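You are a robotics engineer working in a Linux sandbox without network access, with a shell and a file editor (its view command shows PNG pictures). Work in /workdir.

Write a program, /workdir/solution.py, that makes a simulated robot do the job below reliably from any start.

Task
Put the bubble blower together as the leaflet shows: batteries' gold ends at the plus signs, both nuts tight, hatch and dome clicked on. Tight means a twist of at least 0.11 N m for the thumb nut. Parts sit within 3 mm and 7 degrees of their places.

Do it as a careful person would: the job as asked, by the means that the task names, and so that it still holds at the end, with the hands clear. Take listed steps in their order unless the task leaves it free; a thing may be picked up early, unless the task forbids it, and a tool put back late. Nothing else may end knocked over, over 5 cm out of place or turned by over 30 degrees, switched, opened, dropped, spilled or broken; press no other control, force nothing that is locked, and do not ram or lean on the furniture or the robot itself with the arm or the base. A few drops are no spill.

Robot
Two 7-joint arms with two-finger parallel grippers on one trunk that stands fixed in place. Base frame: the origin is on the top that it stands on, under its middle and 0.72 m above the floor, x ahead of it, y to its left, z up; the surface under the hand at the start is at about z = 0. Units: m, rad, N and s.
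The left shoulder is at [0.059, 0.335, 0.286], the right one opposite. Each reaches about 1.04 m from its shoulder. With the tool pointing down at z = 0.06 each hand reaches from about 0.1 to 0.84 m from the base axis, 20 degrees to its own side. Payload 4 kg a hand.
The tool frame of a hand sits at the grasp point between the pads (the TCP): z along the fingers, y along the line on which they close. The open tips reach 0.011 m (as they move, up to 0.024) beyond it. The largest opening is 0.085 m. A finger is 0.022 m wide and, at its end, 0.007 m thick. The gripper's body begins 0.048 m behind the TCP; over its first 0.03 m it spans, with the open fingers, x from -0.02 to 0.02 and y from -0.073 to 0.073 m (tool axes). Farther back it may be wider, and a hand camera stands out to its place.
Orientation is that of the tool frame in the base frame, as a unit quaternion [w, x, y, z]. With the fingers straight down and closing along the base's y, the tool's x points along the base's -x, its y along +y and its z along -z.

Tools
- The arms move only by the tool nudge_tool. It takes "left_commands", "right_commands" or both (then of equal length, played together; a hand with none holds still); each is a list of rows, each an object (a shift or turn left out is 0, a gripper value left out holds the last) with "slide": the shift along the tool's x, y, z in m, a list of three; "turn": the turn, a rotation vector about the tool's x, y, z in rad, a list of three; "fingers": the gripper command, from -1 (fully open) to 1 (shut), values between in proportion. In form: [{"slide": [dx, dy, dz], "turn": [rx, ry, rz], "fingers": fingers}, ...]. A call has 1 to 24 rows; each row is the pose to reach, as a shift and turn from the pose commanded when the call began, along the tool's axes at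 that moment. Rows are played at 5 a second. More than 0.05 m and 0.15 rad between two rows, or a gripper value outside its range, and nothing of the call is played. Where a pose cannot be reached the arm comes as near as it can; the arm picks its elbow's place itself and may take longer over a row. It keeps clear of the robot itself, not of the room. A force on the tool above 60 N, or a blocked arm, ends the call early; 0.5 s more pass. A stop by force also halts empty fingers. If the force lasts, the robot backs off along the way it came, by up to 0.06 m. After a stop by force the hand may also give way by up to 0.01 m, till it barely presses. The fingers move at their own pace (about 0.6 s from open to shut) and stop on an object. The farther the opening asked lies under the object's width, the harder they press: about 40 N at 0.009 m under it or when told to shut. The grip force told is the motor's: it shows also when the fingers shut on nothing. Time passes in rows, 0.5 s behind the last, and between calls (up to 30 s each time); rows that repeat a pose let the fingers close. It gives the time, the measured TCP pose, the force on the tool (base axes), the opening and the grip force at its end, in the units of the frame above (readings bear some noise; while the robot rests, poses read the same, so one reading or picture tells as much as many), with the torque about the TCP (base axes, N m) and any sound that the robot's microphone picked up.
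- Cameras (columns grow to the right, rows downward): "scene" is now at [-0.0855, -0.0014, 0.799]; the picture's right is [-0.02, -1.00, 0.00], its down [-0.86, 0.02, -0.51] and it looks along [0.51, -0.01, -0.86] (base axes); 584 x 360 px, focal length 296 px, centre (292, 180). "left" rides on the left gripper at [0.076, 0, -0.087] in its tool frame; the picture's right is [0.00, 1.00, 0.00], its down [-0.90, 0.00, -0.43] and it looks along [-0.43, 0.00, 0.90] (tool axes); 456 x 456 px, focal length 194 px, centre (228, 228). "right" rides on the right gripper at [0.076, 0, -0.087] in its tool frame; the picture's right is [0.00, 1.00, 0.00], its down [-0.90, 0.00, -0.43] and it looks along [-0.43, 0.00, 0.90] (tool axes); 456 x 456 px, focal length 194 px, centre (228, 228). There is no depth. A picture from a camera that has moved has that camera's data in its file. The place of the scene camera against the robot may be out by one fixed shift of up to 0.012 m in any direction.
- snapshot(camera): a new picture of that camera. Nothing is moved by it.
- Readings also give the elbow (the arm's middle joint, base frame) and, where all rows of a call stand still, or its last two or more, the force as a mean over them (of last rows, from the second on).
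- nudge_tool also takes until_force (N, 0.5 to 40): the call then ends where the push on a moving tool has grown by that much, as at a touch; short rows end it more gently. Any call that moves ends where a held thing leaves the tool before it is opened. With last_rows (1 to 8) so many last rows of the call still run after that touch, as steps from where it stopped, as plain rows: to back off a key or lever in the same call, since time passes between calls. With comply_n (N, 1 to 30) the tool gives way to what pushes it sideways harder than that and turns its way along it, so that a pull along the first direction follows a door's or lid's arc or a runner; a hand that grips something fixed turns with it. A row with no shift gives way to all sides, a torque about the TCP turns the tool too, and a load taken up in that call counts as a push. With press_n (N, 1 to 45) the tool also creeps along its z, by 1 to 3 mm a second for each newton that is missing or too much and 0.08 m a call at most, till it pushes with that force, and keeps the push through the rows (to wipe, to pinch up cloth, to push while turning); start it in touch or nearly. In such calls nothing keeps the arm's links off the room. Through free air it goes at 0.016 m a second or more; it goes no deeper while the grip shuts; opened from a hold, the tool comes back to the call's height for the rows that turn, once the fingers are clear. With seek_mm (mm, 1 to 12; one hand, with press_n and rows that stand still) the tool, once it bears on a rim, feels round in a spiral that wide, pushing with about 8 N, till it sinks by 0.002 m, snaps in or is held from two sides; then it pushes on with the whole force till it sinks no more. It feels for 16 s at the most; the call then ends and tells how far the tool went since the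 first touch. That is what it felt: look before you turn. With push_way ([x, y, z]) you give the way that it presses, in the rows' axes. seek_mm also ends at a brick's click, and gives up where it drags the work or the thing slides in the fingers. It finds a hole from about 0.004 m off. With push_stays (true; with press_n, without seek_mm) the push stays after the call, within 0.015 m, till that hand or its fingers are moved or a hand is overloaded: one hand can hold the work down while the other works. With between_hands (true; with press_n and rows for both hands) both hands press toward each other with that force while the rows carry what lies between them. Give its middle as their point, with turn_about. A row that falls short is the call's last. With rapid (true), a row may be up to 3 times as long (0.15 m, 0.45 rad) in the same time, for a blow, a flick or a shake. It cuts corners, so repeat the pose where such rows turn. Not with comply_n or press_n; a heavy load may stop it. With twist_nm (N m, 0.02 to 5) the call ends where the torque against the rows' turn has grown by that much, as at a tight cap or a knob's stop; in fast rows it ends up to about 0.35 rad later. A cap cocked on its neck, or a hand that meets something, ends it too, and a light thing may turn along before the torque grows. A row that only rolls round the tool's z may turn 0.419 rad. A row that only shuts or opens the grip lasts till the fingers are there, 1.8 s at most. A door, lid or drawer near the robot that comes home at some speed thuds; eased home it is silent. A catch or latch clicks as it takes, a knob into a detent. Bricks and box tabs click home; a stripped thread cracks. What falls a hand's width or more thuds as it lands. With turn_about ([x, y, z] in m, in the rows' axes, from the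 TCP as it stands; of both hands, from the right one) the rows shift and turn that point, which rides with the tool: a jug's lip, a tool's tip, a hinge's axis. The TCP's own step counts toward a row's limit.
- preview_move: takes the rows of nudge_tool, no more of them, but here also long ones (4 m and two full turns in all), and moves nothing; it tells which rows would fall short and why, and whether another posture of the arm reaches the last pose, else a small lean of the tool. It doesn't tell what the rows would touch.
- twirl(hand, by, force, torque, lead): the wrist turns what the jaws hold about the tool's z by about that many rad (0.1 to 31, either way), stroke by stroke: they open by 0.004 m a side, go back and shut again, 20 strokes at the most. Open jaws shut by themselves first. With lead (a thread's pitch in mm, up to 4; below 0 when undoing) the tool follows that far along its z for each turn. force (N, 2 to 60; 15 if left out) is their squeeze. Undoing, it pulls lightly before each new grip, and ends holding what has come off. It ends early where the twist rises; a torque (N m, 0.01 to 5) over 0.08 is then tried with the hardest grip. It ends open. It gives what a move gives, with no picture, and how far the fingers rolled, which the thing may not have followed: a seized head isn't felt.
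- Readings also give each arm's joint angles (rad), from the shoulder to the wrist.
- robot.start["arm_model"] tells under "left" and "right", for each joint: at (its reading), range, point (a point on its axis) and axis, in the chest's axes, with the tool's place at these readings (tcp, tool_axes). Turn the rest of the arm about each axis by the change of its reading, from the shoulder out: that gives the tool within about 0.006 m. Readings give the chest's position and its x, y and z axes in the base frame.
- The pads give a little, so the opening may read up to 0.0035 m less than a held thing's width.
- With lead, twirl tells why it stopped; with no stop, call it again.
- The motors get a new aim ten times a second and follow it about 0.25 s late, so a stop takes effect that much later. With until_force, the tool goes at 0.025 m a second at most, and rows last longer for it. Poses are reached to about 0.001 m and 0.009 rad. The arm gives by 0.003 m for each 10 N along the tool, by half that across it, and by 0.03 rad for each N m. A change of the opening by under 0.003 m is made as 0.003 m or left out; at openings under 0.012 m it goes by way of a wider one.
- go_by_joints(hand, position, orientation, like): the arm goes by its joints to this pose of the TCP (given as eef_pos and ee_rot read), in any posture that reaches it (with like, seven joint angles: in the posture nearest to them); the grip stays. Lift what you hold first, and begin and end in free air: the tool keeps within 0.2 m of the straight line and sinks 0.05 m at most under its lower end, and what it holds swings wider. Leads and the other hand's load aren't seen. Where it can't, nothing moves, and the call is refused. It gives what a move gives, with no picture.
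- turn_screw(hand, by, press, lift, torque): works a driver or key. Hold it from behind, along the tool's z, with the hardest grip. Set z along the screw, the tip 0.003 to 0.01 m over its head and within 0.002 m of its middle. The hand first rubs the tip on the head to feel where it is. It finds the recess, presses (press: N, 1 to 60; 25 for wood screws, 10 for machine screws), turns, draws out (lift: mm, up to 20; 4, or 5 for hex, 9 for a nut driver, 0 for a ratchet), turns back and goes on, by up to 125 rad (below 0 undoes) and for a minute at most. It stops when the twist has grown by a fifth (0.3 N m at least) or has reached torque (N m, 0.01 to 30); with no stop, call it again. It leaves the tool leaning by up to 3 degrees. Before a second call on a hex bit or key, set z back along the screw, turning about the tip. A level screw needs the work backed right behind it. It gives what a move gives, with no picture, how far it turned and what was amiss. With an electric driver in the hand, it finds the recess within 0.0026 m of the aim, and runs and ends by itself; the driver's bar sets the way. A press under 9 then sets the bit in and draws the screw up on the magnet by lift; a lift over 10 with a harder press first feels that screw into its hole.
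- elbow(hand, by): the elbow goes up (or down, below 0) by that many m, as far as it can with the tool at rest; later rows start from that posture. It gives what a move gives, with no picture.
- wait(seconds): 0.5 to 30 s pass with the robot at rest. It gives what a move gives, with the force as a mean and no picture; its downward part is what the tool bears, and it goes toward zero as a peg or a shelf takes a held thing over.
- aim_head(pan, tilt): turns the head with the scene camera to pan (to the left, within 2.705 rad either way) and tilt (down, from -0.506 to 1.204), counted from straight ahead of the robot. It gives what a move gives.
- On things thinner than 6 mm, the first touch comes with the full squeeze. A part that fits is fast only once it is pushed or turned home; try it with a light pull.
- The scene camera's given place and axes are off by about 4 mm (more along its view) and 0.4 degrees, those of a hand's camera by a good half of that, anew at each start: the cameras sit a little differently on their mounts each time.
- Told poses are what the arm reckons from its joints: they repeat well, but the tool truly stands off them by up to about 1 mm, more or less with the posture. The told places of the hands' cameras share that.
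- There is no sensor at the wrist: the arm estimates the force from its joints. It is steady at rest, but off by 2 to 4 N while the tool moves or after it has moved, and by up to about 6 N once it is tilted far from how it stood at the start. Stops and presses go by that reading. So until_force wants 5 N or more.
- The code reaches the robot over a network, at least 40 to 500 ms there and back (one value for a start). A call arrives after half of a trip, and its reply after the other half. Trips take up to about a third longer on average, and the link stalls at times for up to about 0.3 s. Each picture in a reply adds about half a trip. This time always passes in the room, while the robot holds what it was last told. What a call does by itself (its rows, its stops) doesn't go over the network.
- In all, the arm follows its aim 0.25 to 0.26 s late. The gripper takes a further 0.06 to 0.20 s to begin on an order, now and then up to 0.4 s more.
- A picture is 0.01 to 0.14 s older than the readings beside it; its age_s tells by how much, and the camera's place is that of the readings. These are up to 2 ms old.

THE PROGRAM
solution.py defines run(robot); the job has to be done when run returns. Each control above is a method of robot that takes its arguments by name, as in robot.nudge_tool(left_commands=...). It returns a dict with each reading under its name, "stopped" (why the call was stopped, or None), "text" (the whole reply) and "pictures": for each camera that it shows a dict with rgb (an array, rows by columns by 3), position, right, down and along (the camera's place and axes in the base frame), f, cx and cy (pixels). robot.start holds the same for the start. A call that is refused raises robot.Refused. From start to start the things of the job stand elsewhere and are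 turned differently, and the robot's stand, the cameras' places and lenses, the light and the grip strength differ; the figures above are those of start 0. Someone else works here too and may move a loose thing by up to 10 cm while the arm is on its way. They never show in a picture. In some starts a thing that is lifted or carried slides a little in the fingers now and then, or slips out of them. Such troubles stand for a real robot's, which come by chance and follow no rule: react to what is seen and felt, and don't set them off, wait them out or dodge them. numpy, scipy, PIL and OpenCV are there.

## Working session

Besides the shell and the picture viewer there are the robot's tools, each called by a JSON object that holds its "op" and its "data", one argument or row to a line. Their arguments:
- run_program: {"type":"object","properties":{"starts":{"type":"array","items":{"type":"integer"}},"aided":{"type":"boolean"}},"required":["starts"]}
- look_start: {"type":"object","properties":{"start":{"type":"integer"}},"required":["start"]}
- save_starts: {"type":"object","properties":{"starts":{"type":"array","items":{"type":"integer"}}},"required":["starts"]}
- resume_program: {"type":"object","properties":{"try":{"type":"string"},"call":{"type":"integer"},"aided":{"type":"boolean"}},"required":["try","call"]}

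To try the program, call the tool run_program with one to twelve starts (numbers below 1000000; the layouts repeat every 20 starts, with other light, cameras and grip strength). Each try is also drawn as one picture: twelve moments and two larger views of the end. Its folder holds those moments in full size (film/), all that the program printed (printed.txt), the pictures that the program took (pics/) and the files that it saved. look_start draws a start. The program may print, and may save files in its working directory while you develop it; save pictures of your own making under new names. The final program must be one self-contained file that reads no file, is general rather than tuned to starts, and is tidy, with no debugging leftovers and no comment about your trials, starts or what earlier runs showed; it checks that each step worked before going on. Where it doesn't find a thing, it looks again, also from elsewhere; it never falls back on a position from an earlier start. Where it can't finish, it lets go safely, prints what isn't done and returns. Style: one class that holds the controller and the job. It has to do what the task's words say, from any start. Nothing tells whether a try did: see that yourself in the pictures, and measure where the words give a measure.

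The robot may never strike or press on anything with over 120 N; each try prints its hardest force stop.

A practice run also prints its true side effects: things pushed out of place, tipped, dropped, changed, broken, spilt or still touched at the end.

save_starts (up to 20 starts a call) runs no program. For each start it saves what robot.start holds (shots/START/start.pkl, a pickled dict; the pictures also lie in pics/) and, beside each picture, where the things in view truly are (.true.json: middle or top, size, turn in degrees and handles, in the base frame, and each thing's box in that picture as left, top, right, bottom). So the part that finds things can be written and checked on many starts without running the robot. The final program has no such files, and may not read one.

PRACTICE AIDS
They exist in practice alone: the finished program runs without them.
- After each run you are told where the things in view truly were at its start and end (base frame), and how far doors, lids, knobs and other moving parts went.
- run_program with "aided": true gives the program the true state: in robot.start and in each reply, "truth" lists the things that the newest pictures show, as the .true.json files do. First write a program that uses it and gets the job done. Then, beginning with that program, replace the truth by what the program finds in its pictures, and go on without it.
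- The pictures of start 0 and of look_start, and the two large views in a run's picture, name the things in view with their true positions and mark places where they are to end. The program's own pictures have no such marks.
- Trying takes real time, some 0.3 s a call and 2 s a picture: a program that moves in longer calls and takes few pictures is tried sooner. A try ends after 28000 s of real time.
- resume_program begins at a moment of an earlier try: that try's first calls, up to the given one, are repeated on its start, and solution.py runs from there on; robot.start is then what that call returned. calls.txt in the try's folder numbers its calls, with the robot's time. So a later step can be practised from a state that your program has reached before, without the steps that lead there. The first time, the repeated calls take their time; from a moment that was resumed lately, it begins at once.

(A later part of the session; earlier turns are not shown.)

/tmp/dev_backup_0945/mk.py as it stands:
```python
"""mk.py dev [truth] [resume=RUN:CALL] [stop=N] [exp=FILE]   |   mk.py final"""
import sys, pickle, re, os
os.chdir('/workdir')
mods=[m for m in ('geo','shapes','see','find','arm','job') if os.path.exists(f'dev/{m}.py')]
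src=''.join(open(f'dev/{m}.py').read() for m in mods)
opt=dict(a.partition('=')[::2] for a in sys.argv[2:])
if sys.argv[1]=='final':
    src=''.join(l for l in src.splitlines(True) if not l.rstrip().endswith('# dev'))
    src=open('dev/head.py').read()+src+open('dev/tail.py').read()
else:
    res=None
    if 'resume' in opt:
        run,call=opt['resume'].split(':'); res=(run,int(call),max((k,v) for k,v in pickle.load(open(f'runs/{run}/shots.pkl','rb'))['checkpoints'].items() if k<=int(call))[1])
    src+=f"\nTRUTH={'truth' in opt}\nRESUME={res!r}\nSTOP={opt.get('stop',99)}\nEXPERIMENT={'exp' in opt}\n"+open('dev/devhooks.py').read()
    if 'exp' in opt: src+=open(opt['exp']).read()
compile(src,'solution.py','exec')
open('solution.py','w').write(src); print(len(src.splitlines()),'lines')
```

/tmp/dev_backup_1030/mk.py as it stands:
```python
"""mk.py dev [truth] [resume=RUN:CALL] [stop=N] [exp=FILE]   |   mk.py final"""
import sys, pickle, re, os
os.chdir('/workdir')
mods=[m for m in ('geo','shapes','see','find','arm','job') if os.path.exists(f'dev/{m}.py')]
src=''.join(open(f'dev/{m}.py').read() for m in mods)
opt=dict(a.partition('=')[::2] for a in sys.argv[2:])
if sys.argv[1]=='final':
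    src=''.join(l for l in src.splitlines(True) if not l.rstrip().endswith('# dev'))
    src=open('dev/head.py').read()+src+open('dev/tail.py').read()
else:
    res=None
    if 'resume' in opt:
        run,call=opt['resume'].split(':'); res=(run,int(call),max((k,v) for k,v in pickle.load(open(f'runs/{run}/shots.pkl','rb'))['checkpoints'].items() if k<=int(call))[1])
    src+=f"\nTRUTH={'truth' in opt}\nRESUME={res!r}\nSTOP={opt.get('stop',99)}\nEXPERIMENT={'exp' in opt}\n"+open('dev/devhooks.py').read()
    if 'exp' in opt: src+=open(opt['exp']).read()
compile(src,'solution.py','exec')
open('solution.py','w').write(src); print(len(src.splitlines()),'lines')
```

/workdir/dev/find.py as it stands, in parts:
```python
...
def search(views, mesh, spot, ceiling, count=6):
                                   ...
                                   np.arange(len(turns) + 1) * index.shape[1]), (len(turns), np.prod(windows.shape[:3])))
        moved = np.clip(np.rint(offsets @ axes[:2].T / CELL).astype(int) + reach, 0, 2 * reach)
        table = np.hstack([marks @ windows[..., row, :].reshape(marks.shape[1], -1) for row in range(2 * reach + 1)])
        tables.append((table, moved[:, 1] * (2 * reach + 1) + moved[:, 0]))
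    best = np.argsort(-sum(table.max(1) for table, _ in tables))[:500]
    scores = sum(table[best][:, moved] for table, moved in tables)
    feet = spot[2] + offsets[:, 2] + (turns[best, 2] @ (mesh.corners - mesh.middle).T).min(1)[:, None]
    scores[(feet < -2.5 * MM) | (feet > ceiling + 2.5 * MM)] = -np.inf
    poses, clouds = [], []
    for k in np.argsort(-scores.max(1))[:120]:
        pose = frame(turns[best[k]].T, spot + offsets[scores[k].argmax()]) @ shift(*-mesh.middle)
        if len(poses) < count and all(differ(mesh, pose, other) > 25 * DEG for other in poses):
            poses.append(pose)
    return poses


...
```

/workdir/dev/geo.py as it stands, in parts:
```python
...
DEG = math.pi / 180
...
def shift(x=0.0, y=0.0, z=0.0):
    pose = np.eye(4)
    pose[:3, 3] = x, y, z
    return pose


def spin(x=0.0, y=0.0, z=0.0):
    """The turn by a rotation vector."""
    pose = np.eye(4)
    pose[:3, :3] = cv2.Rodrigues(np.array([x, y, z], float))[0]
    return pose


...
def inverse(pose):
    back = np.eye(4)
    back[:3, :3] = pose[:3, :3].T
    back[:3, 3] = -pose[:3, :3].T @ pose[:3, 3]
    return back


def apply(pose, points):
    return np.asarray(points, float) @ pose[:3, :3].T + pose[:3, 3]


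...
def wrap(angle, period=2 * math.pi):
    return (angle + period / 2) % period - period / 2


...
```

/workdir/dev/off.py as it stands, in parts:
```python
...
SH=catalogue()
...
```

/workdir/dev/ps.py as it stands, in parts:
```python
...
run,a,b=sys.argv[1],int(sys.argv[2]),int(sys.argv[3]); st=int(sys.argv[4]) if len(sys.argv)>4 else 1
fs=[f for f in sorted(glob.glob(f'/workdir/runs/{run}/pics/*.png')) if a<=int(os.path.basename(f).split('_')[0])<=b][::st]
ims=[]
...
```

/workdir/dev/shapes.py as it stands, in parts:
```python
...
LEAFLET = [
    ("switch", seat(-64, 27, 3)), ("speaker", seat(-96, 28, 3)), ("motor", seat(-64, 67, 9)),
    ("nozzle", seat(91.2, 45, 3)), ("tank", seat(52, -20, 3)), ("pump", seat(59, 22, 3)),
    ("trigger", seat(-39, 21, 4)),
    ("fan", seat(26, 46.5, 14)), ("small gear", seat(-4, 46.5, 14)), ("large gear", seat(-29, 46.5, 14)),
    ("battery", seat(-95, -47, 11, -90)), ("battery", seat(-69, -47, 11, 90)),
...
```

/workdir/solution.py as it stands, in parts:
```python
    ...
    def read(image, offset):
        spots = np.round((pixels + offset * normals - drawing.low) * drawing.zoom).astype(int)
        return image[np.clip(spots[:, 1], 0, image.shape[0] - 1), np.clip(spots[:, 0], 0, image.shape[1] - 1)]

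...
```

```bash
cd /workdir; python dev/mk.py final; cat dev/head.py dev/tail.py; grep -n -i -E "\bdev\b|truth|self\.log|self\.show|pickle|open\(|print\(|trial|start [0-9]|run [0-9]|TODO|debug" solution.py; python -m pyflakes solution.py 2>&1 | head; awk 'length>130' solution.py | wc -l; grep -n "#" solution.py | grep -v -- "-----" | cut -c1-170; sed -n 45,170p dev/geo.py
```

```text
2108 lines
"""Puts the bubble blower together as its leaflet shows.

Things are found and measured by matching meshes of them to the pictures of the hand cameras. Each part is taken,
measured again in the fingers and beside the body, put in with a force stop and checked from two sides. A part that
has been moved, has slipped out or lies askew is looked for, set upright and taken anew.
"""


def run(robot):
    Assembler(robot).run()
2104:        print("Not done: " + "; ".join(troubles + left) if troubles else "The bubble blower is put together.")
python3.13: No module named pyflakes
0
181:# Paints are given for a picture in which the mat has a brightness of 100.
193:TRIGGER_END = np.array([0, -34, 8.3]) * MM  # on top of its arm, which droops a little
194:# A battery goes in flat end first and is let go just above its bed, as the fingers do not fit in beside it.
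1020:EYE = shift(0.076, 0, -0.087) @ spin(y=-25.4 * DEG) @ spin(z=90 * DEG)  # a hand camera's told pose on its tool
1023:GIVE = 0.3 * MM  # how far the arm yields along the tool for each newton
1282:APPROACHES = [(14 * MM, 1.5 * MM, 0), (7 * MM, 1.5 * MM, 1.5), (4 * MM, 0.2 * MM, 5), (3 * MM, -1 * MM, 12)]  # gap, room, cost
    back[:3, 3] = -pose[:3, :3].T @ pose[:3, 3]
    return back


def apply(pose, points):
    return np.asarray(points, float) @ pose[:3, :3].T + pose[:3, 3]


def turn_of(pose):
    return Rotation.from_matrix(pose[:3, :3]).as_rotvec()


def step_of(pose):
    """A pose as six numbers: its shift and its rotation vector."""
    return np.r_[pose[:3, 3], turn_of(pose)]


def stepped(step):
    return shift(*step[:3]) @ spin(*step[3:])


def yaw_of(pose):
    return math.atan2(pose[1, 0] - pose[0, 1], pose[0, 0] + pose[1, 1])


def tilt_of(pose):
    return math.acos(min(1.0, max(-1.0, pose[2, 2])))


def wrap(angle, period=2 * math.pi):
    return (angle + period / 2) % period - period / 2


def unit(vectors):
    return vectors / (np.linalg.norm(vectors, axis=-1, keepdims=True) + 1e-12)


# ---------------------------------------------------------------- solids (given in mm)

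def ring(radius, count=24, x=0.0, y=0.0, phase=0.0):
    angles = phase + np.arange(count) * 2 * math.pi / count
    return np.column_stack([x + radius * np.cos(angles), y + radius * np.sin(angles)])


def rect(width, depth, x=0.0, y=0.0):
    return np.array([[-1, -1], [1, -1], [1, 1], [-1, 1]]) * [width / 2, depth / 2] + [x, y]


def grown(outline, by):
    """A counter-clockwise outline with each of its sides moved outward."""
    outline = np.asarray(outline, float)
    sides = unit(np.roll(outline, -1, 0) - outline)
    after = np.column_stack([sides[:, 1], -sides[:, 0]])
    before = np.roll(after, 1, 0)
    return outline + by * (after + before) / (1 + (after * before).sum(1))[:, None]


def sweep(outline, profile, paint, capped=True, place=None):
    """The solid made by running a profile of (outward offset, height) round an outline."""
    count = len(outline)
    corners = np.vstack([np.column_stack([grown(outline, by), np.full(count, z)]) for by, z in profile])
    faces = [[k + i, k + (i + 1) % count, k + count + (i + 1) % count, k + count + i]
             for k in range(0, len(corners) - count, count) for i in range(count)]
    if capped:
        faces += [list(range(count))[::-1], list(range(len(corners) - count, len(corners)))]
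    return corners if place is None else apply(place, corners), faces, paint


def prism(outline, low, high, paint, place=None):
    return sweep(outline, [(0, low), (0, high)], paint, place=place)


def patch(outline, height, paint, place=None):
    """A flat mark that lies on a face."""
    corners = np.column_stack([outline, np.full(len(outline), height + 0.05)])
    return corners if place is None else apply(place, corners), [list(range(len(outline)))], paint


def placed(solids, pose):
    """The solids moved to a pose (m)."""
    return [(apply(pose, points * MM) / MM, loops, paint) for points, loops, paint in solids]


def build(solids):
    """Joins solids into a mesh (m) with its faces' normals and paints, and its edges."""
    corners, faces, paints, count = [], [], [], 0
    for points, loops, paint in solids:
        corners.append(points * MM)
        faces += [np.array(loop) + count for loop in loops]
        paints += [paint] * len(loops)
        count += len(points)
    corners = np.vstack(corners)
    sides = {}
    for k, face in enumerate(faces):
        for a, b in zip(face, np.roll(face, -1)):
            sides.setdefault((min(a, b), max(a, b)), []).append(k)
    edges = np.array([[a, b, owners[0], owners[-1]] for (a, b), owners in sides.items()])
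    spans = np.array([np.cross(corners[f], np.roll(corners[f], -1, 0)).sum(0) for f in faces])
    normals, areas = unit(spans), np.linalg.norm(spans, axis=1) / 2
    bend = (normals[edges[:, 2]] * normals[edges[:, 3]]).sum(1)
    return Bag(corners=corners, faces=faces, normals=normals, areas=areas, paints=np.array(paints, float), edges=edges,
               first=np.array([f[0] for f in faces]), sharp=(bend < 0.8) | (edges[:, 2] == edges[:, 3]))


def cloud_of(mesh, spacing=2 * MM):
    """Points along all edges of a mesh and, more sparsely, on its broad level faces."""
    ends = mesh.corners[mesh.edges[:, :2]]
    points = [np.linspace(a, b, 2 + int(np.linalg.norm(b - a) / spacing)) for a, b in ends]
    for k in np.flatnonzero((mesh.normals[:, 2] > 0.99) & (mesh.areas > 50 * spacing ** 2)):
        face = mesh.corners[mesh.faces[k]]
        outline = face[:, :2].astype(np.float32)
        grid = itertools.product(*(np.arange(low, high, 3 * spacing) for low, high in zip(outline.min(0), outline.max(0))))
        points += [[[x, y, face[0, 2]]] for x, y in grid if cv2.pointPolygonTest(outline, (float(x), float(y)), False) > 0]
    points = np.vstack(points)
    return points[np.unique(np.floor(points / spacing), axis=0, return_index=True)[1]]


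def resting_faces(mesh):
    """The outward normals of the faces of a mesh's hull on which it stays lying, even if it is tipped a little."""
    corners = mesh.corners - np.average([mesh.corners[face].mean(0) for face in mesh.faces], 0, mesh.areas)
    hull = ConvexHull(corners)
    normals, triangles = hull.equations[:, :3], corners[hull.simplices]
    sides = (np.cross(triangles, np.roll(triangles, -1, 1)) * normals[:, None]).sum(2)
    normals = normals[(sides > -1e-9).all(1) | (sides < 1e-9).all(1)]
    tipped = [unit(normal + ring(0.05, 12) @ np.linalg.svd(normal[None])[2][1:]) for normal in normals]
    return normals[(tipped @ corners.T).max(2).min(1) > (normals @ corners.T).max(1)]
```

```bash
cd /workdir; cat dev/shapes.py
```

```text
# ---------------------------------------------------------------- the toy's parts (mm, z up from each one's foot)

# Paints are given for a picture in which the mat has a brightness of 100.
BLUE, SKY, WHITE, STEEL, BRASS = (40, 71, 146), (77, 105, 153), (175, 175, 175), (110, 110, 114), (113, 89, 34)
PINK, GREEN, PURPLE, TEAL, RED = (168, 105, 134), (58, 105, 60), (84, 74, 120), (40, 88, 86), (117, 35, 37)
YELLOW, ORANGE, BLACK, SLATE, JADE = (149, 124, 40), (146, 80, 35), (30, 30, 32), (70, 70, 75), (48, 103, 68)
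GOLD, SOOT = (97, 76, 21), (40, 40, 43)
OUTLINE = np.array([
    (99, 57.5), (99, 68), (94, 73), (57, 83), (21, 87), (-91, 87), (-107, 83), (-118, 72), (-122, 55), (-120, 31),
    (-111, 7), (-111, -79), (-105, -87), (-60, -87), (-53, -79), (-53, 7), (-46.5, 7),
    (-31.5, 7), (27, 7), (27, -39.5), (33.5, -45), (70.5, -45), (77, -39.5), (77, 7), (95, 15), (99, 21), (99, 32.5)])
STUDS = [(-101, 65), (71, 61)]
PEG = (-21.2, 37)
WINDOW = (-82, -47)
TRIGGER_END = np.array([0, -34, 8.3]) * MM  # on top of its arm, which droops a little
# A battery goes in flat end first and is let go just above its bed, as the fingers do not fit in beside it.
BATTERY_PATH = [(0.9, 0, 11.5), (0.9, 0, 7), (-1.3, 0, 7), (-1.3, 0, 7), (-1, 0, 4)]


def seat(x, y, z, yaw=0):
    return shift(x * MM, y * MM, z * MM) @ spin(z=yaw * DEG)


LEAFLET = [
    ("switch", seat(-64, 27, 3)), ("speaker", seat(-96, 28, 3)), ("motor", seat(-64, 67, 9)),
    ("nozzle", seat(91.2, 45, 3)), ("tank", seat(52, -20, 3)), ("pump", seat(59, 22, 3)),
    ("trigger", seat(-39, 21, 4)),
    ("fan", seat(26, 46.5, 14)), ("small gear", seat(-4, 46.5, 14)), ("large gear", seat(-29, 46.5, 14)),
    ("battery", seat(-95, -47, 11, -90)), ("battery", seat(-69, -47, 11, 90)),
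    ("cover", seat(0, 0, 15)),
    ("nut", seat(*STUDS[0], 36.3)), ("nut", seat(*STUDS[1], 36.3)),
    ("dome", seat(*PEG, 47.4)), ("hatch", seat(*WINDOW, 31.2))]
COVER_STEP = [name for name, _ in LEAFLET].index("cover")


def lying(height):
    return shift(z=height) @ spin(y=math.pi / 2)


def post(radius, low, high, paint, x=0.0, y=0.0, count=16):
    return prism(ring(radius, count, x, y), low, high, paint)


def block(width, depth, low, high, paint, x=0.0, y=0.0):
    return prism(rect(width, depth, x, y), low, high, paint)


def hole(radius):
    """The mouth of a bore in a part's underside."""
    return patch(ring(radius, 12), 0, BLACK, spin(x=math.pi))


def pocket(outline, floor, top):
    return sweep(outline, [(2.6, 3), (2.6, top), (1.5, top), (0, top - 1.2), (0, floor)], SKY, capped=False)


def stud_solids():
    return [solid for x, y in STUDS for solid in (
        post(4.5, 3, 31, SKY, x, y), sweep(ring(3.2, 16, x, y), [(0, 31), (0, 44), (-1.5, 46)], WHITE))]


def body_solids():
    inner = grown(OUTLINE, -3)
    solids = [prism(OUTLINE, 0, 3, BLUE), block(21, 22, 0, 3, BLUE, 109.5, 45), *stud_solids()]
    solids += [prism(np.vstack([OUTLINE[run], inner[run][::-1]]), 0, 15, BLUE) for run in (slice(17), slice(17, None))]
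    solids += [pocket(rect(27, 21, -64, 67), 9, 14), patch(rect(27, 21, -64, 67), 9, SKY),
               pocket(ring(12.8, 12, -96, 28), 3, 11), pocket(rect(13, 21, -64, 27), 3, 12),
               pocket(rect(21, 17, 59, 22), 3, 12), pocket(rect(33, 35, 52, -20), 3, 12)]
    for x, y, radius, foot, top in ((-29, 46.5, 5.6, 14, 27), (-4, 46.5, 5.6, 14, 27), (26, 46.5, 5.6, 14, 27),
                                    (-39, 21, 5, 4, 25)):
        solids += [post(radius, 3, foot, SKY, x, y),
                   sweep(ring(2, 12, x, y), [(0, foot), (0, top - 2.5), (-1, top)], STEEL)]
    for x, plus in ((-95, -1), (-69, 1)):
        solids += [block(10, 51, 3, 11, SKY, x, -47), patch(rect(8, 2, x, -47 + 17 * plus), 11, WHITE),
                   patch(rect(2, 8, x, -47 + 17 * plus), 11, WHITE)]
        for end in (-1, 1):
            solids += [block(2.2, 6, 3, 18, SKY, x + side, -47 + 19 * end) for side in (-8.6, 8.6)]
            solids.append(block(9.5, 2.5, 3, 21, BRASS if end == plus else STEEL, x, -47 + 27.1 * end))
    guide = np.array([(87.6, 11), (90.6, 11), (90.6, 18.6), (95.7, 18.6), (95.7, 21.5), (87.6, 21.5)])
    return solids + [prism((guide * [1, side] + [0, 45])[::side], 3, 15, SKY) for side in (-1, 1)]


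def cover_solids():
    dots = ((6.1, -69.7, 46.1), (8.1, 45.7, -9.2), (5.1, 60.7, -25.3), (4.1, 41.6, -30.3))
    return [prism(grown(OUTLINE, -0.3), 0, 20.5, BLUE), post(18, 20.5, 31.6, WHITE, *PEG, 32),
            sweep(ring(4.5, 16, *PEG), [(0, 31.6), (0, 38.5), (-1, 39.6)], WHITE),
            patch(rect(42, 58, *WINDOW), 20.5, SOOT),
            *[patch(ring(radius, 20, x, y), 20.5, WHITE) for radius, x, y in dots],
            *[patch(ring(3.9, 16, x, y), 20.5, BLACK) for x, y in STUDS],
            *[block(3.7, 38, 20.5, 21.2, SKY, x, 44.2) for x in (16.3, 26.3, 36.3)]]


def gear_solids(count, paint, phase=0.0):
    pitch = 1.25 * count
    tooth = np.array([(pitch - 2.8, -1.7), (pitch + 2, -0.6), (pitch + 2, 0.6), (pitch - 2.8, 1.7)])
    teeth = np.vstack([tooth @ spin(z=phase + 2 * math.pi * k / count)[:2, :2].T for k in range(count)])
    return [prism(teeth, 0, 5.8, paint), post(6, 5.8, 17, paint, count=24), patch(ring(2.2, 12), 17, BLACK),
            hole(2.2)]


def part_solids():
    lobes = ring(1, 36) * (12.8 + 0.7 * np.cos(np.arange(36) * math.pi / 3))[:, None]
    blades = [prism(rect(11.3, 1.6, 10.65), 5.8, 16, TEAL, spin(z=k * math.pi / 6)) for k in range(12)]
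    arm = np.array([(-5.8, -3), (-5.8, -39.4), (2.2, -46), (5.8, -43.5), (5.8, -3)])
    solids = {
        "body": body_solids(),
        "cover": cover_solids(),
        "switch": [block(11.9, 19.6, 0, 21.4, PURPLE), block(5.7, 7.5, 21.4, 24.1, BLACK)],
        "speaker": [post(12, 0, 20, SOOT, count=32), patch(ring(9.7, 24), 20.4, SLATE),
                    patch(ring(4.2, 16), 20.8, WHITE)],
        "motor": [block(22.2, 19.4, 0, 15.2, SLATE, 1.2), block(3, 19.4, 0, 15.2, BLACK, -11.4),
                  prism(ring(1, 8), 12.3, 28, STEEL, lying(7.8)), prism(ring(2.2, 12), 28, 41.5, WHITE, lying(7.8))],
        "nozzle": [block(4, 35.6, 0, 27, ORANGE, 2), patch(ring(8.6, 24), 28, BLACK, lying(13.5)),
                   sweep(ring(12, 32), [(0, 4), (0, 22), (2, 22), (2, 28)], ORANGE, place=lying(13.5))],
        "tank": [block(31.6, 33.5, 0, 20.8, PINK), post(7, 20.8, 26.3, WHITE, count=24)],
        "pump": [block(19.4, 15.7, 0, 21.5, GREEN), *[post(2.1, 21.5, 26.6, WHITE, x, 0, 12) for x in (-5, 5)]],
        "trigger": [post(6.5, 0, 25, WHITE, count=24), patch(ring(2.2, 12), 25, SOOT), prism(arm, 0, 10, WHITE),
                    hole(2.2)],
        "fan": gear_solids(16, TEAL) + blades,
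        "small gear": gear_solids(8, YELLOW, math.pi / 8),
        "large gear": gear_solids(12, RED),
        "battery": [prism(ring(7, 20), -25, 9.6, JADE, lying(7)), prism(ring(7, 20), 9.6, 23.2, BRASS, lying(7)),
                    prism(ring(2.7, 12), 23.2, 25, STEEL, lying(7))],
        "nut": [prism(lobes, 0, 14.7, YELLOW), hole(3)],
        "dome": [sweep(ring(16.4, 32), [(0, 0), (0, 10), (-2, 14), (-7, 16.5)], GOLD), hole(4)],
        "hatch": [block(48, 64, 5, 7, SKY), block(11.6, 31.6, 7, 19.5, SKY), block(41, 57, 0, 5, SKY)],
    }
    outside = [placed(solids[name], place) for name, place in LEAFLET if name in ("nozzle", "cover")]
    solids["closed toy"] = sum(outside, [prism(OUTLINE, 0, 15, BLUE), block(21, 22, 0, 3, BLUE, 109.5, 45)] + stud_solids())
    return solids


def grip(width, yaws, heights, x=0.0, y=0.0):
    """The pads close across the y axis turned by each yaw (degrees), their tips at one of the heights."""
    return Bag(width=width * MM, yaws=np.array(yaws) * DEG, heights=np.array(heights) * MM, x=x * MM, y=y * MM)


def pinch(width, way, low, high):
    """Two faces that can be gripped along an axis, or a cylinder round one (capital), and the patch between them."""
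    axis = "xyz".index(way.lower())
    ways = np.eye(3)[[axis]] if way.islower() else np.insert(ring(1, 24)[:12], axis, 0, axis=1)
    steps = [np.linspace(a, b, 1 + round((b - a) / 1.5)) for a, b in zip(low, high)]
    return Bag(width=width * MM, ways=ways, patch=np.array(list(itertools.product(*steps))) * MM,
               least=8 if way.islower() else 3)


def round_pinch(width, low, high):
    return pinch(width, "Z", (0, 0, low), (0, 0, high))


def flat_pinch(radius, low, high):
    """A grip on the top and the underside, within a square."""
    return pinch(high - low, "z", (-radius, -radius, (low + high) / 2), (radius, radius, (low + high) / 2))


def box_pinches(width, depth, low, high):
    return [pinch(width, "x", (0, -depth / 2, low), (0, depth / 2, high)),
            pinch(depth, "y", (-width / 2, 0, low), (width / 2, 0, high))]


def kind(looks, seats, depth, grips, pinches, rolls=1, proud=0):
    """How often its look and its seat repeat in a turn about z (0: round), and its look about x; how deep it goes
    in, and how much of that is left until it is fastened."""
    return Bag(looks=looks, seats=seats, depth=depth * MM, grips=grips, pinches=pinches, rolls=rolls, proud=proud * MM)


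def catalogue():
    """Each kind's mesh, with the grips for putting it in and the pinches for picking it up when it lies askew."""
    along, across, around = (0, 180), (90, 270), range(0, 360, 30)
    hub = [round_pinch(12, 6, 17), flat_pinch(4.5, 0, 17)]
    kinds = {
        "body": kind(1, 1, 0, [], []),
        "closed toy": kind(1, 1, 0, [], []),
        "cover": kind(1, 1, 31, [grip(36, around, [23], *PEG)], [pinch(36, "Z", (*PEG, 21), (*PEG, 31))]),
        "switch": kind(2, 2, 9, [grip(20, along, [12, 14]), grip(12, across, [12, 14])],
                       [*box_pinches(12, 20, 0, 21), flat_pinch(3, 0, 24.1)]),
        "speaker": kind(0, 12, 8, [grip(24, around, [11, 13.5])], [round_pinch(24, 0, 20), flat_pinch(8, 0, 20)]),
        "motor": kind(1, 1, 5, [grip(20, along, [7.5], 1)],
                      [pinch(20, "y", (-12, 0, 0), (12, 0, 15)), pinch(15.5, "z", (-12, -10, 7.7), (12, 10, 7.7)),
                       pinch(54.5, "x", (14.3, -2, 5.8), (14.3, 2, 9.8))], rolls=2),
        "nozzle": kind(1, 1, 12, [grip(36, along, [13.5], 5)],
                       [pinch(36, "y", (0, 0, 0), (4, 0, 27)), pinch(28, "X", (22, 0, 13.5), (28, 0, 13.5)),
                        pinch(28, "x", (14, -10, 3.5), (14, 10, 23.5))], rolls=2),
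        "tank": kind(2, 2, 9, [grip(34, along, [13.5]), grip(32, across, [13.5])],
                     [*box_pinches(32, 34, 0, 21), flat_pinch(5, 0, 26.3)]),
        "pump": kind(2, 2, 9, [grip(16, along, [12, 14]), grip(20, across, [12, 14])],
                     [*box_pinches(20, 16, 0, 21), flat_pinch(3, 0, 26.6)]),
        "trigger": kind(1, 1, 21, [grip(13, around, [12.5, 16])],
                        [round_pinch(13, 0, 25), pinch(12, "x", (0, -39, 0), (0, -7, 10)),
                         pinch(10, "z", (-6, -39, 5), (6, -7, 5))]),
        "fan": kind(16, 16, 13, [grip(32, range(15, 360, 30), [7.5])],
                    [round_pinch(44, 0, 6), round_pinch(32, 6, 16), flat_pinch(11, 0, 16.5)]),
        "small gear": kind(8, 8, 13, [grip(12, around, [7.5])], [*hub, round_pinch(23.5, 0, 6), flat_pinch(9, 0, 5.8)]),
        "large gear": kind(12, 12, 13, [grip(12, around, [7.5])], [*hub, round_pinch(34, 0, 6), flat_pinch(12, 0, 5.8)]),
        "battery": kind(1, 1, 10, [grip(14, along, [3.5])], [pinch(14, "X", (-23, 0, 7), (23, 0, 7))], rolls=0),
        "nut": kind(6, 12, 11, [grip(26.7, range(0, 360, 60), [4])], [round_pinch(26, 0, 14), flat_pinch(9, 0, 14.7)], proud=5),
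        "dome": kind(0, 12, 10, [grip(32.8, around, [3])], [round_pinch(32.8, 0, 9), flat_pinch(6, 0, 16.5)], proud=3),
        "hatch": kind(2, 2, 5, [grip(12, across, [8.5])], box_pinches(12, 32, 7, 19) + box_pinches(48, 64, 5, 7), proud=4),
    }
    shapes = {}
    for name, solids in part_solids().items():
        mesh = shapes[name] = Bag(name=name, **vars(build(solids)), **vars(kinds[name]), aspects=None)
        mesh.path = np.array(BATTERY_PATH) * MM if name == "battery" else np.outer([mesh.depth + 1.5 * MM, 0], [0, 0, 1])
        mesh.box = np.array([mesh.corners.min(0), mesh.corners.max(0)])
        mesh.middle = mesh.box.mean(0)
        mesh.radius = np.linalg.norm(mesh.corners - mesh.middle, axis=1).max()
        mesh.palette, mesh.shades = np.unique(mesh.paints, axis=0, return_inverse=True)
        mesh.cloud, mesh.rests = cloud_of(mesh), resting_faces(mesh)
    return shapes
```

```bash
cd /workdir; python - <<'EOF'
import ast,re,collections
src=open('solution.py').read(); t=ast.parse(src)
defs=[n.name for n in ast.walk(t) if isinstance(n,ast.FunctionDef)]
for n in t.body:
    if isinstance(n,ast.Assign):
        defs+=[x.id for tt in n.targets for x in ast.walk(tt) if isinstance(x,ast.Name)]
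print('unused:',[d for d in defs if len(re.findall(r'\b'+d+r'\b',src))<2])
for f in ast.walk(t):
    if isinstance(f,ast.FunctionDef):
        st={x.id for x in ast.walk(f) if isinstance(x,ast.Name) and isinstance(x.ctx,ast.Store)}|{a.arg for a in f.args.args}
        ld={x.id for x in ast.walk(f) if isinstance(x,ast.Name) and isinstance(x.ctx,ast.Load)}
        if st-ld-{'_','self'}: print(f.name,st-ld-{'_','self'})
print([n.name for n in t.body if isinstance(n,ast.ClassDef)])
EOF
cp solution.py dev/final_v2.py; md5sum solution.py
```

```text
unused: ['__init__']
search {'clouds'}
['Assembler']
bb139b3d50f813dcad39c6ca0133a346  solution.py
```

```bash
cd /workdir; sed -i 's/    poses, clouds = \[\], \[\]/    poses = []/' dev/find.py; python dev/mk.py final; diff solution.py dev/final_v2.py; cp solution.py dev/final_v2.py; md5sum solution.py
```

```text
2108 lines
886c886
<     poses = []
---
>     poses, clouds = [], []
710b3cdafbc2d8ce2e4c84127d7b42dd  solution.py
```

{"op": "run_program", "data": {
  "starts": [500,501,502,503,504,505,506,507]
}}

```text
start 500: the program ran to its end; ended at 1067 s after 495 calls; force stops 0; side effects: none; picture: runs/050_start500/film.png
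truly, at the start (base frame, m): bubble blower body middle [0.576, 0.087, 0.029], turned 63.0 degrees; toy motor middle [0.478, -0.115, 0.014], turned 110.0 degrees; soap pump middle [0.201, 0.012, 0.02], turned -149.0 degrees; toy speaker middle [0.231, 0.184, 0.011], turned 149.0 degrees; soap tank middle [0.348, 0.182, 0.014], turned -130.0 degrees; toy trigger middle [0.135, 0.047, 0.019], turned -38.0 degrees; large gear middle [0.403, 0.073, 0.015], turned 32.0 degrees; small gear middle [0.175, 0.204, 0.009], turned 33.0 degrees; bubble blower cover middle [0.866, 0.098, 0.026], turned 153.0 degrees; fan wheel middle [0.26, 0.014, 0.015], turned 17.0 degrees; bubble nozzle middle [0.09, -0.099, 0.02], turned -24.0 degrees; battery middle [0.84, -0.086, 0.013], turned 180.0 degrees; toy switch middle [0.081, 0.09, 0.019], turned 156.0 degrees; battery middle [0.755, -0.086, 0.013], turned 180.0 degrees; thumb nut middle [0.403, -0.123, 0.014], turned -29.0 degrees; thumb nut middle [0.287, -0.119, 0.014], turned -48.0 degrees
truly, at the end (base frame, m): bubble blower body middle [0.582, 0.089, 0.029], turned 61.0 degrees; bubble blower cover middle [0.577, 0.08, 0.042], turned 61.0 degrees; bubble nozzle middle [0.593, 0.204, 0.024], turned 61.0 degrees; thumb nut middle [0.477, 0.032, 0.05], turned -40.0 degrees; thumb nut middle [0.563, 0.181, 0.05], turned -9.0 degrees; battery hatch middle [0.585, -0.005, 0.047], turned -119.0 degrees; gold dome middle [0.54, 0.089, 0.064], turned -146.0 degrees; bubble blower leaflet middle [0.52, -0.305, 0.133], turned 180.0 degrees
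The bubble blower is put together.

start 501: the program ran to its end; ended at 995 s after 497 calls; force stops 0; side effects: none; picture: runs/050_start501/film.png
truly, at the start (base frame, m): bubble blower body middle [0.512, 0.046, 0.029], turned 180.0 degrees; toy motor middle [0.314, -0.151, 0.014], turned 30.0 degrees; soap pump middle [0.196, 0.07, 0.02], turned -14.0 degrees; toy speaker middle [0.26, 0.02, 0.017], turned 80.0 degrees; soap tank middle [0.304, 0.016, 0.02], turned 92.0 degrees; toy trigger middle [0.114, 0.208, 0.013], turned -178.0 degrees; large gear middle [0.34, 0.197, 0.009], turned -169.0 degrees; small gear middle [0.172, 0.192, 0.009], turned -41.0 degrees; bubble blower cover middle [0.837, 0.1, 0.026], turned -147.0 degrees; fan wheel middle [0.25, 0.198, 0.009], turned 175.0 degrees; bubble nozzle middle [0.217, -0.126, 0.02], turned -170.0 degrees; battery middle [0.84, -0.086, 0.013], turned 180.0 degrees; toy switch middle [0.128, 0.058, 0.019], turned -89.0 degrees; battery middle [0.755, -0.086, 0.013], turned 180.0 degrees; thumb nut middle [0.321, -0.075, 0.014], turned 3.0 degrees; thumb nut middle [0.247, -0.183, 0.014], turned 177.0 degrees
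truly, at the end (base frame, m): bubble blower body middle [0.519, 0.048, 0.029], turned 177.0 degrees; toy trigger middle [0.557, 0.045, 0.023], turned 178.0 degrees; bubble blower cover middle [0.529, 0.047, 0.042], turned 177.0 degrees; bubble nozzle middle [0.41, 0.008, 0.024], turned 177.0 degrees; thumb nut middle [0.616, -0.022, 0.05], turned 21.0 degrees; thumb nut middle [0.444, -0.01, 0.05], turned -160.0 degrees; battery hatch middle [0.602, 0.091, 0.047], turned 177.0 degrees; gold dome middle [0.537, 0.01, 0.064], turned 155.0 degrees; bubble blower leaflet middle [0.52, -0.305, 0.133], turned 180.0 degrees
The bubble blower is put together.

start 502: the program ran to its end; ended at 956 s after 483 calls; force stops 0; side effects: none; picture: runs/050_start502/film.png
truly, at the start (base frame, m): bubble blower body middle [0.512, 0.046, 0.029], turned 180.0 degrees; toy motor middle [0.32, -0.06, 0.014], turned 47.0 degrees; soap pump middle [0.195, 0.007, 0.02], turned -4.0 degrees; toy speaker middle [0.247, 0.052, 0.017], turned -11.0 degrees; soap tank middle [0.324, 0.178, 0.014], turned -67.0 degrees; toy trigger middle [0.111, 0.12, 0.019], turned -61.0 degrees; large gear middle [0.243, 0.123, 0.015], turned -132.0 degrees; small gear middle [0.238, 0.203, 0.009], turned 41.0 degrees; bubble blower cover middle [0.81, 0.078, 0.026], turned -88.0 degrees; fan wheel middle [0.346, 0.029, 0.015], turned -122.0 degrees; bubble nozzle middle [0.243, -0.107, 0.02], turned -176.0 degrees; battery middle [0.84, -0.086, 0.013], turned 180.0 degrees; toy switch middle [0.12, 0.045, 0.019], turned 147.0 degrees; battery middle [0.755, -0.086, 0.013], turned 180.0 degrees; thumb nut middle [0.37, -0.123, 0.014], turned 33.0 degrees; thumb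 nut middle [0.267, -0.182, 0.014], turned 170.0 degrees
truly, at the end (base frame, m): bubble blower body middle [0.512, 0.048, 0.029], turned 180.0 degrees; toy trigger middle [0.55, 0.046, 0.023], turned 179.0 degrees; bubble blower cover middle [0.523, 0.048, 0.042], turned 180.0 degrees; bubble nozzle middle [0.406, 0.004, 0.024], turned 180.0 degrees; thumb nut middle [0.612, -0.018, 0.05], turned 52.0 degrees; thumb nut middle [0.44, -0.013, 0.05], turned -154.0 degrees; battery hatch middle [0.594, 0.094, 0.047], turned 179.0 degrees; gold dome middle [0.532, 0.011, 0.064], turned -172.0 degrees; bubble blower leaflet middle [0.52, -0.305, 0.133], turned 180.0 degrees
The bubble blower is put together.

start 503: the program ran to its end; ended at 1188 s after 504 calls; force stops 0; side effects: none; picture: runs/050_start503/film.png
truly, at the start (base frame, m): bubble blower body middle [0.547, 0.102, 0.029], turned 97.0 degrees; toy motor middle [0.497, -0.084, 0.014], turned 100.0 degrees; soap pump middle [0.2, 0.187, 0.014], turned 166.0 degrees; toy speaker middle [0.278, 0.143, 0.017], turned -49.0 degrees; soap tank middle [0.175, 0.062, 0.02], turned -63.0 degrees; toy trigger middle [0.09, 0.044, 0.019], turned 34.0 degrees; large gear middle [0.411, 0.094, 0.015], turned -103.0 degrees; small gear middle [0.303, 0.046, 0.015], turned 152.0 degrees; bubble blower cover middle [0.849, 0.134, 0.026], turned 138.0 degrees; fan wheel middle [0.244, 0.04, 0.015], turned 26.0 degrees; bubble nozzle middle [0.246, -0.032, 0.02], turned -170.0 degrees; battery middle [0.84, -0.086, 0.013], turned 180.0 degrees; toy switch middle [0.121, 0.214, 0.013], turned 24.0 degrees; battery middle [0.755, -0.086, 0.013], turned 180.0 degrees; thumb nut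 middle [0.374, -0.104, 0.014], turned 126.0 degrees; thumb nut middle [0.223, -0.094, 0.014], turned -110.0 degrees
truly, at the end (base frame, m): bubble blower body middle [0.556, 0.098, 0.029], turned 93.0 degrees; toy trigger middle [0.557, 0.059, 0.023], turned 90.0 degrees; bubble blower cover middle [0.556, 0.088, 0.042], turned 93.0 degrees; bubble nozzle middle [0.506, 0.202, 0.024], turned 92.0 degrees; thumb nut middle [0.496, -0.005, 0.05], turned 114.0 degrees; thumb nut middle [0.492, 0.167, 0.05], turned -64.0 degrees; battery hatch middle [0.607, 0.019, 0.047], turned 93.0 degrees; gold dome middle [0.52, 0.076, 0.064], turned 144.0 degrees; bubble blower leaflet middle [0.52, -0.305, 0.133], turned 180.0 degrees
The bubble blower is put together.

start 504: the program ran to its end; ended at 1110 s after 614 calls; force stops 0; side effects: none; picture: runs/050_start504/film.png
truly, at the start (base frame, m): bubble blower body middle [0.563, 0.091, 0.029], turned -89.0 degrees; toy motor middle [0.44, -0.122, 0.014], turned 74.0 degrees; soap pump middle [0.171, 0.163, 0.008], turned 35.0 degrees; toy speaker middle [0.277, 0.077, 0.017], turned -14.0 degrees; soap tank middle [0.417, -0.005, 0.02], turned -71.0 degrees; toy trigger middle [0.116, 0.044, 0.019], turned -11.0 degrees; large gear middle [0.234, 0.18, 0.009], turned -134.0 degrees; small gear middle [0.342, 0.198, 0.009], turned 63.0 degrees; bubble blower cover middle [0.837, 0.064, 0.026], turned 104.0 degrees; fan wheel middle [0.383, 0.075, 0.015], turned -77.0 degrees; bubble nozzle middle [0.339, -0.021, 0.02], turned -146.0 degrees; battery middle [0.84, -0.086, 0.013], turned 180.0 degrees; toy switch middle [0.085, 0.134, 0.019], turned -116.0 degrees; battery middle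 [0.755, -0.086, 0.013], turned 180.0 degrees; thumb nut middle [0.322, -0.161, 0.014], turned 132.0 degrees; thumb nut middle [0.229, -0.084, 0.014], turned -70.0 degrees
truly, at the end (base frame, m): bubble blower body middle [0.563, 0.09, 0.029], turned -89.0 degrees; toy trigger middle [0.563, 0.128, 0.023], turned -89.0 degrees; bubble blower cover middle [0.562, 0.1, 0.042], turned -89.0 degrees; bubble nozzle middle [0.609, -0.015, 0.024], turned -89.0 degrees; battery middle [0.514, 0.158, 0.025], turned 1.0 degrees; battery middle [0.514, 0.184, 0.025], turned -179.0 degrees; thumb nut middle [0.626, 0.191, 0.05], turned 172.0 degrees; thumb nut middle [0.625, 0.019, 0.05], turned -37.0 degrees; battery hatch middle [0.514, 0.17, 0.047], turned -89.0 degrees; gold dome middle [0.599, 0.111, 0.064], turned 119.0 degrees; bubble blower leaflet middle [0.52, -0.305, 0.133], turned 180.0 degrees
The bubble blower is put together.

start 505: the program ran to its end; ended at 1160 s after 528 calls; force stops 0; side effects: none; picture: runs/050_start505/film.png
truly, at the start (base frame, m): bubble blower body middle [0.512, 0.046, 0.029], turned -180.0 degrees; toy motor middle [0.488, -0.083, 0.014], turned 39.0 degrees; soap pump middle [0.192, 0.114, 0.02], turned 16.0 degrees; toy speaker middle [0.261, 0.108, 0.017], turned -122.0 degrees; soap tank middle [0.289, 0.034, 0.02], turned -47.0 degrees; toy trigger middle [0.127, 0.039, 0.019], turned -170.0 degrees; large gear middle [0.391, 0.203, 0.009], turned -64.0 degrees; small gear middle [0.35, 0.024, 0.015], turned -60.0 degrees; bubble blower cover middle [0.778, 0.074, 0.026], turned -68.0 degrees; fan wheel middle [0.279, 0.187, 0.009], turned -146.0 degrees; bubble nozzle middle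 [0.104, -0.1, 0.02], turned 153.0 degrees; battery middle [0.84, -0.086, 0.013], turned -180.0 degrees; toy switch middle [0.136, 0.28, 0.013], turned -55.0 degrees; battery middle [0.755, -0.086, 0.013], turned -180.0 degrees; thumb nut middle [0.393, -0.142, 0.014], turned -64.0 degrees; thumb nut middle [0.232, -0.157, 0.014], turned -87.0 degrees
truly, at the end (base frame, m): bubble blower body middle [0.515, 0.05, 0.029], turned 180.0 degrees; toy trigger middle [0.552, 0.049, 0.023], turned -178.0 degrees; bubble blower cover middle [0.525, 0.05, 0.042], turned 179.0 degrees; bubble nozzle middle [0.408, 0.007, 0.024], turned 179.0 degrees; thumb nut middle [0.614, -0.016, 0.05], turned -39.0 degrees; thumb nut middle [0.442, -0.01, 0.05], turned -64.0 degrees; battery hatch middle [0.596, 0.096, 0.047], turned -1.0 degrees; gold dome middle [0.535, 0.013, 0.064], turned -71.0 degrees; bubble blower leaflet middle [0.52, -0.305, 0.133], turned 180.0 degrees
The bubble blower is put together.

start 506: the program ran to its end; ended at 1123 s after 483 calls; force stops 0; side effects: none; picture: runs/050_start506/film.png
truly, at the start (base frame, m): bubble blower body middle [0.512, 0.046, 0.029], turned -180.0 degrees; toy motor middle [0.603, -0.146, 0.014], turned 144.0 degrees; soap pump middle [0.358, 0.205, 0.014], turned -55.0 degrees; toy speaker middle [0.266, 0.121, 0.017], turned -3.0 degrees; soap tank middle [0.333, 0.136, 0.02], turned 48.0 degrees; toy trigger middle [0.127, 0.039, 0.019], turned -170.0 degrees; large gear middle [0.21, 0.108, 0.015], turned -5.0 degrees; small gear middle [0.189, 0.186, 0.009], turned -16.0 degrees; bubble blower cover middle [0.81, 0.081, 0.026], turned 159.0 degrees; fan wheel middle [0.33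, 0.038, 0.015], turned -180.0 degrees; bubble nozzle middle [0.261, -0.145, 0.02], turned 114.0 degrees; battery middle [0.84, -0.086, 0.013], turned -180.0 degrees; toy switch middle [0.165, 0.065, 0.019], turned 179.0 degrees; battery middle [0.755, -0.086, 0.013], turned -180.0 degrees; thumb nut middle [0.378, -0.167, 0.014], turned 83.0 degrees; thumb nut middle [0.26, -0.095, 0.014], turned -180.0 degrees
truly, at the end (base frame, m): bubble blower body middle [0.517, 0.055, 0.029], turned 176.0 degrees; toy motor middle [0.56, -0.016, 0.024], turned 176.0 degrees; soap pump middle [0.455, 0.037, 0.024], turned -4.0 degrees; toy speaker middle [0.61, 0.019, 0.021], turned -23.0 degrees; soap tank middle [0.465, 0.078, 0.024], turned -4.0 degrees; toy trigger middle [0.556, 0.05, 0.023], turned 173.0 degrees; large gear middle [0.541, 0.006, 0.03], turned -34.0 degrees; small gear middle [0.516, 0.008, 0.03], turned -95.0 degrees; bubble blower cover middle [0.527, 0.054, 0.042], turned 176.0 degrees; fan wheel middle [0.486, 0.01, 0.03], turned 153.0 degrees; bubble nozzle middle [0.408, 0.018, 0.024], turned 176.0 degrees; toy switch middle [0.578, 0.023, 0.023], turned 176.0 degrees; battery middle [0.615, 0.095, 0.025], turned 86.0 degrees; thumb nut middle [0.612, -0.018, 0.05], turned 78.0 degrees; thumb nut middle [0.441, -0.001, 0.05], turned 168.0 degrees; battery hatch middle [0.601, 0.095, 0.047], turned 175.0 degrees
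The bubble blower is put together.

start 507: the program ran to its end; ended at 1141 s after 629 calls; force stops 0; side effects: none; picture: runs/050_start507/film.png
truly, at the start (base frame, m): bubble blower body middle [0.512, 0.046, 0.029], turned -180.0 degrees; toy motor middle [0.346, -0.071, 0.014], turned -95.0 degrees; soap pump middle [0.265, 0.157, 0.016], turned -112.0 degrees; toy speaker middle [0.343, 0.093, 0.017], turned 58.0 degrees; soap tank middle [0.27, 0.051, 0.02], turned -114.0 degrees; toy trigger middle [0.126, 0.054, 0.019], turned -170.0 degrees; large gear middle [0.341, 0.15, 0.013], turned 143.0 degrees; small gear middle [0.23, 0.107, 0.015], turned -97.0 degrees; bubble blower cover middle [0.811, 0.068, 0.026], turned 103.0 degrees; fan wheel middle [0.33, 0.038, 0.015], turned -180.0 degrees; bubble nozzle middle [0.258, -0.046, 0.02], turned 90.0 degrees; battery middle [0.84, -0.086, 0.013], turned -180.0 degrees; toy switch middle [0.119, 0.162, 0.006], turned -42.0 degrees; battery middle [0.755, -0.086, 0.013], turned -180.0 degrees; thumb nut middle [0.297, -0.149, 0.014], turned -54.0 degrees; thumb nut middle [0.23, -0.108, 0.014], turned 64.0 degrees
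truly, at the end (base frame, m): bubble blower body middle [0.515, 0.051, 0.029], turned 178.0 degrees; toy trigger middle [0.553, 0.049, 0.023], turned -179.0 degrees; bubble blower cover middle [0.526, 0.051, 0.042], turned 178.0 degrees; bubble nozzle middle [0.408, 0.01, 0.024], turned 179.0 degrees; thumb nut middle [0.614, -0.017, 0.05], turned -45.0 degrees; thumb nut middle [0.442, -0.008, 0.05], turned 80.0 degrees; battery hatch middle [0.598, 0.096, 0.047], turned -2.0 degrees; gold dome middle [0.534, 0.014, 0.064], turned 101.0 degrees; bubble blower leaflet middle [0.52, -0.305, 0.133], turned 180.0 degrees
The bubble blower is put together.
```

```bash
cd /workdir; cat > dev/chk.py <<'EOF'
"""chk.py RUN... : for each run, the best picture of the filled body before the cover goes on, and the last one of the toy"""
import sys,glob,json,cv2,os,numpy as np
tiles=[]
for run in sys.argv[1:]:
    fs=sorted(f for f in glob.glob(f'/workdir/runs/{run}/pics/*.png') if not os.path.basename(f).startswith('000'))
    best=[]
    for k,f in enumerate(fs):
        h=cv2.cvtColor(cv2.imread(f),cv2.COLOR_BGR2HSV); H,S,V=[h[...,i].astype(int) for i in range(3)]
        red=(((H<5)|(H>172))&(S>130)&(V>45)).sum(); teal=((H>80)&(H<97)&(S>100)&(V>40)).sum(); green=((H>60)&(H<80)&(S>90)&(V>35)).sum()
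        orange=((H>7)&(H<16)&(S>150)&(V>60)).sum(); pink=((H>150)&(H<172)&(S>55)&(V>80)).sum(); blue=((H>105)&(H<120)&(S>130)).sum()
        best.append(min(red/300,teal/500,green/600,orange/400,pink/700,blue/8000))
    best=np.array(best); ok=np.flatnonzero(best>0.8); last=ok[-1] if len(ok) else best.argmax()
    cand=[k for k in ok if k>last-4] or [last]
    for k in cand[-2:] if len(cand)>1 else cand*2:
        im=np.clip(cv2.imread(fs[k])[:380]*1.45,0,255).astype(np.uint8)
        cv2.putText(im,run[-3:]+' '+os.path.basename(fs[k])[:-4],(3,16),0,0.55,(0,255,255),2); tiles.append(im)
while len(tiles)%4: tiles.append(tiles[0]*0)
cv2.imwrite('/tmp/chk.png',np.vstack([np.hstack(tiles[k:k+4]) for k in range(0,len(tiles),4)]))
EOF
python dev/chk.py 050_start50{0,1,2,3,4,5,6,7}
python - <<'EOF'
exec(open('/workdir/dev/off.py').read())
B=shift(0.517,0.055,0.029)@spin(z=176*DEG)@shift(*-SH['body'].middle)
T={'motor':([0.56,-0.016,0.024],176),'pump':([0.455,0.037,0.024],-4),'speaker':([0.61,0.019,0.021],-23),'tank':([0.465,0.078,0.024],-4),'trigger':([0.556,0.05,0.023],173),'large gear':([0.541,0.006,0.03],-34),'small gear':([0.516,0.008,0.03],-95),'fan':([0.486,0.01,0.03],153),'nozzle':([0.408,0.018,0.024],176),'switch':([0.578,0.023,0.023],176),'battery':([0.615,0.095,0.025],86),'hatch':([0.601,0.095,0.047],175)}
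for n,(c,y) in T.items():
    e=min(((apply(inverse(B),c)-apply(p,SH[n].middle))*1000 for m,p in LEAFLET if m==n),key=np.linalg.norm); print(n,e.round(1),wrap(y-176,360))
EOF
```

```text
motor [0.9 0.8 1.4] 0.0
pump [0.6 0.3 1.7] -180.0
speaker [-0.3  1.4  1.6] 161.0
tank [0.5 0.7 1.8] -180.0
trigger [-1.3  1.   0.5] -3.0
large gear [0.6 0.7 1.5] 150.0
small gear [0.7 0.5 1.5] 89.0
fan [0.8 0.6 1.5] -23.0
nozzle [-0.1 -0.5  1.5] 0.0
switch [-0.1  0.7  1.9] 0.0
battery [-1.   0.3  1. ] -90.0
hatch [-0.   1.2  0. ] -1.0
```

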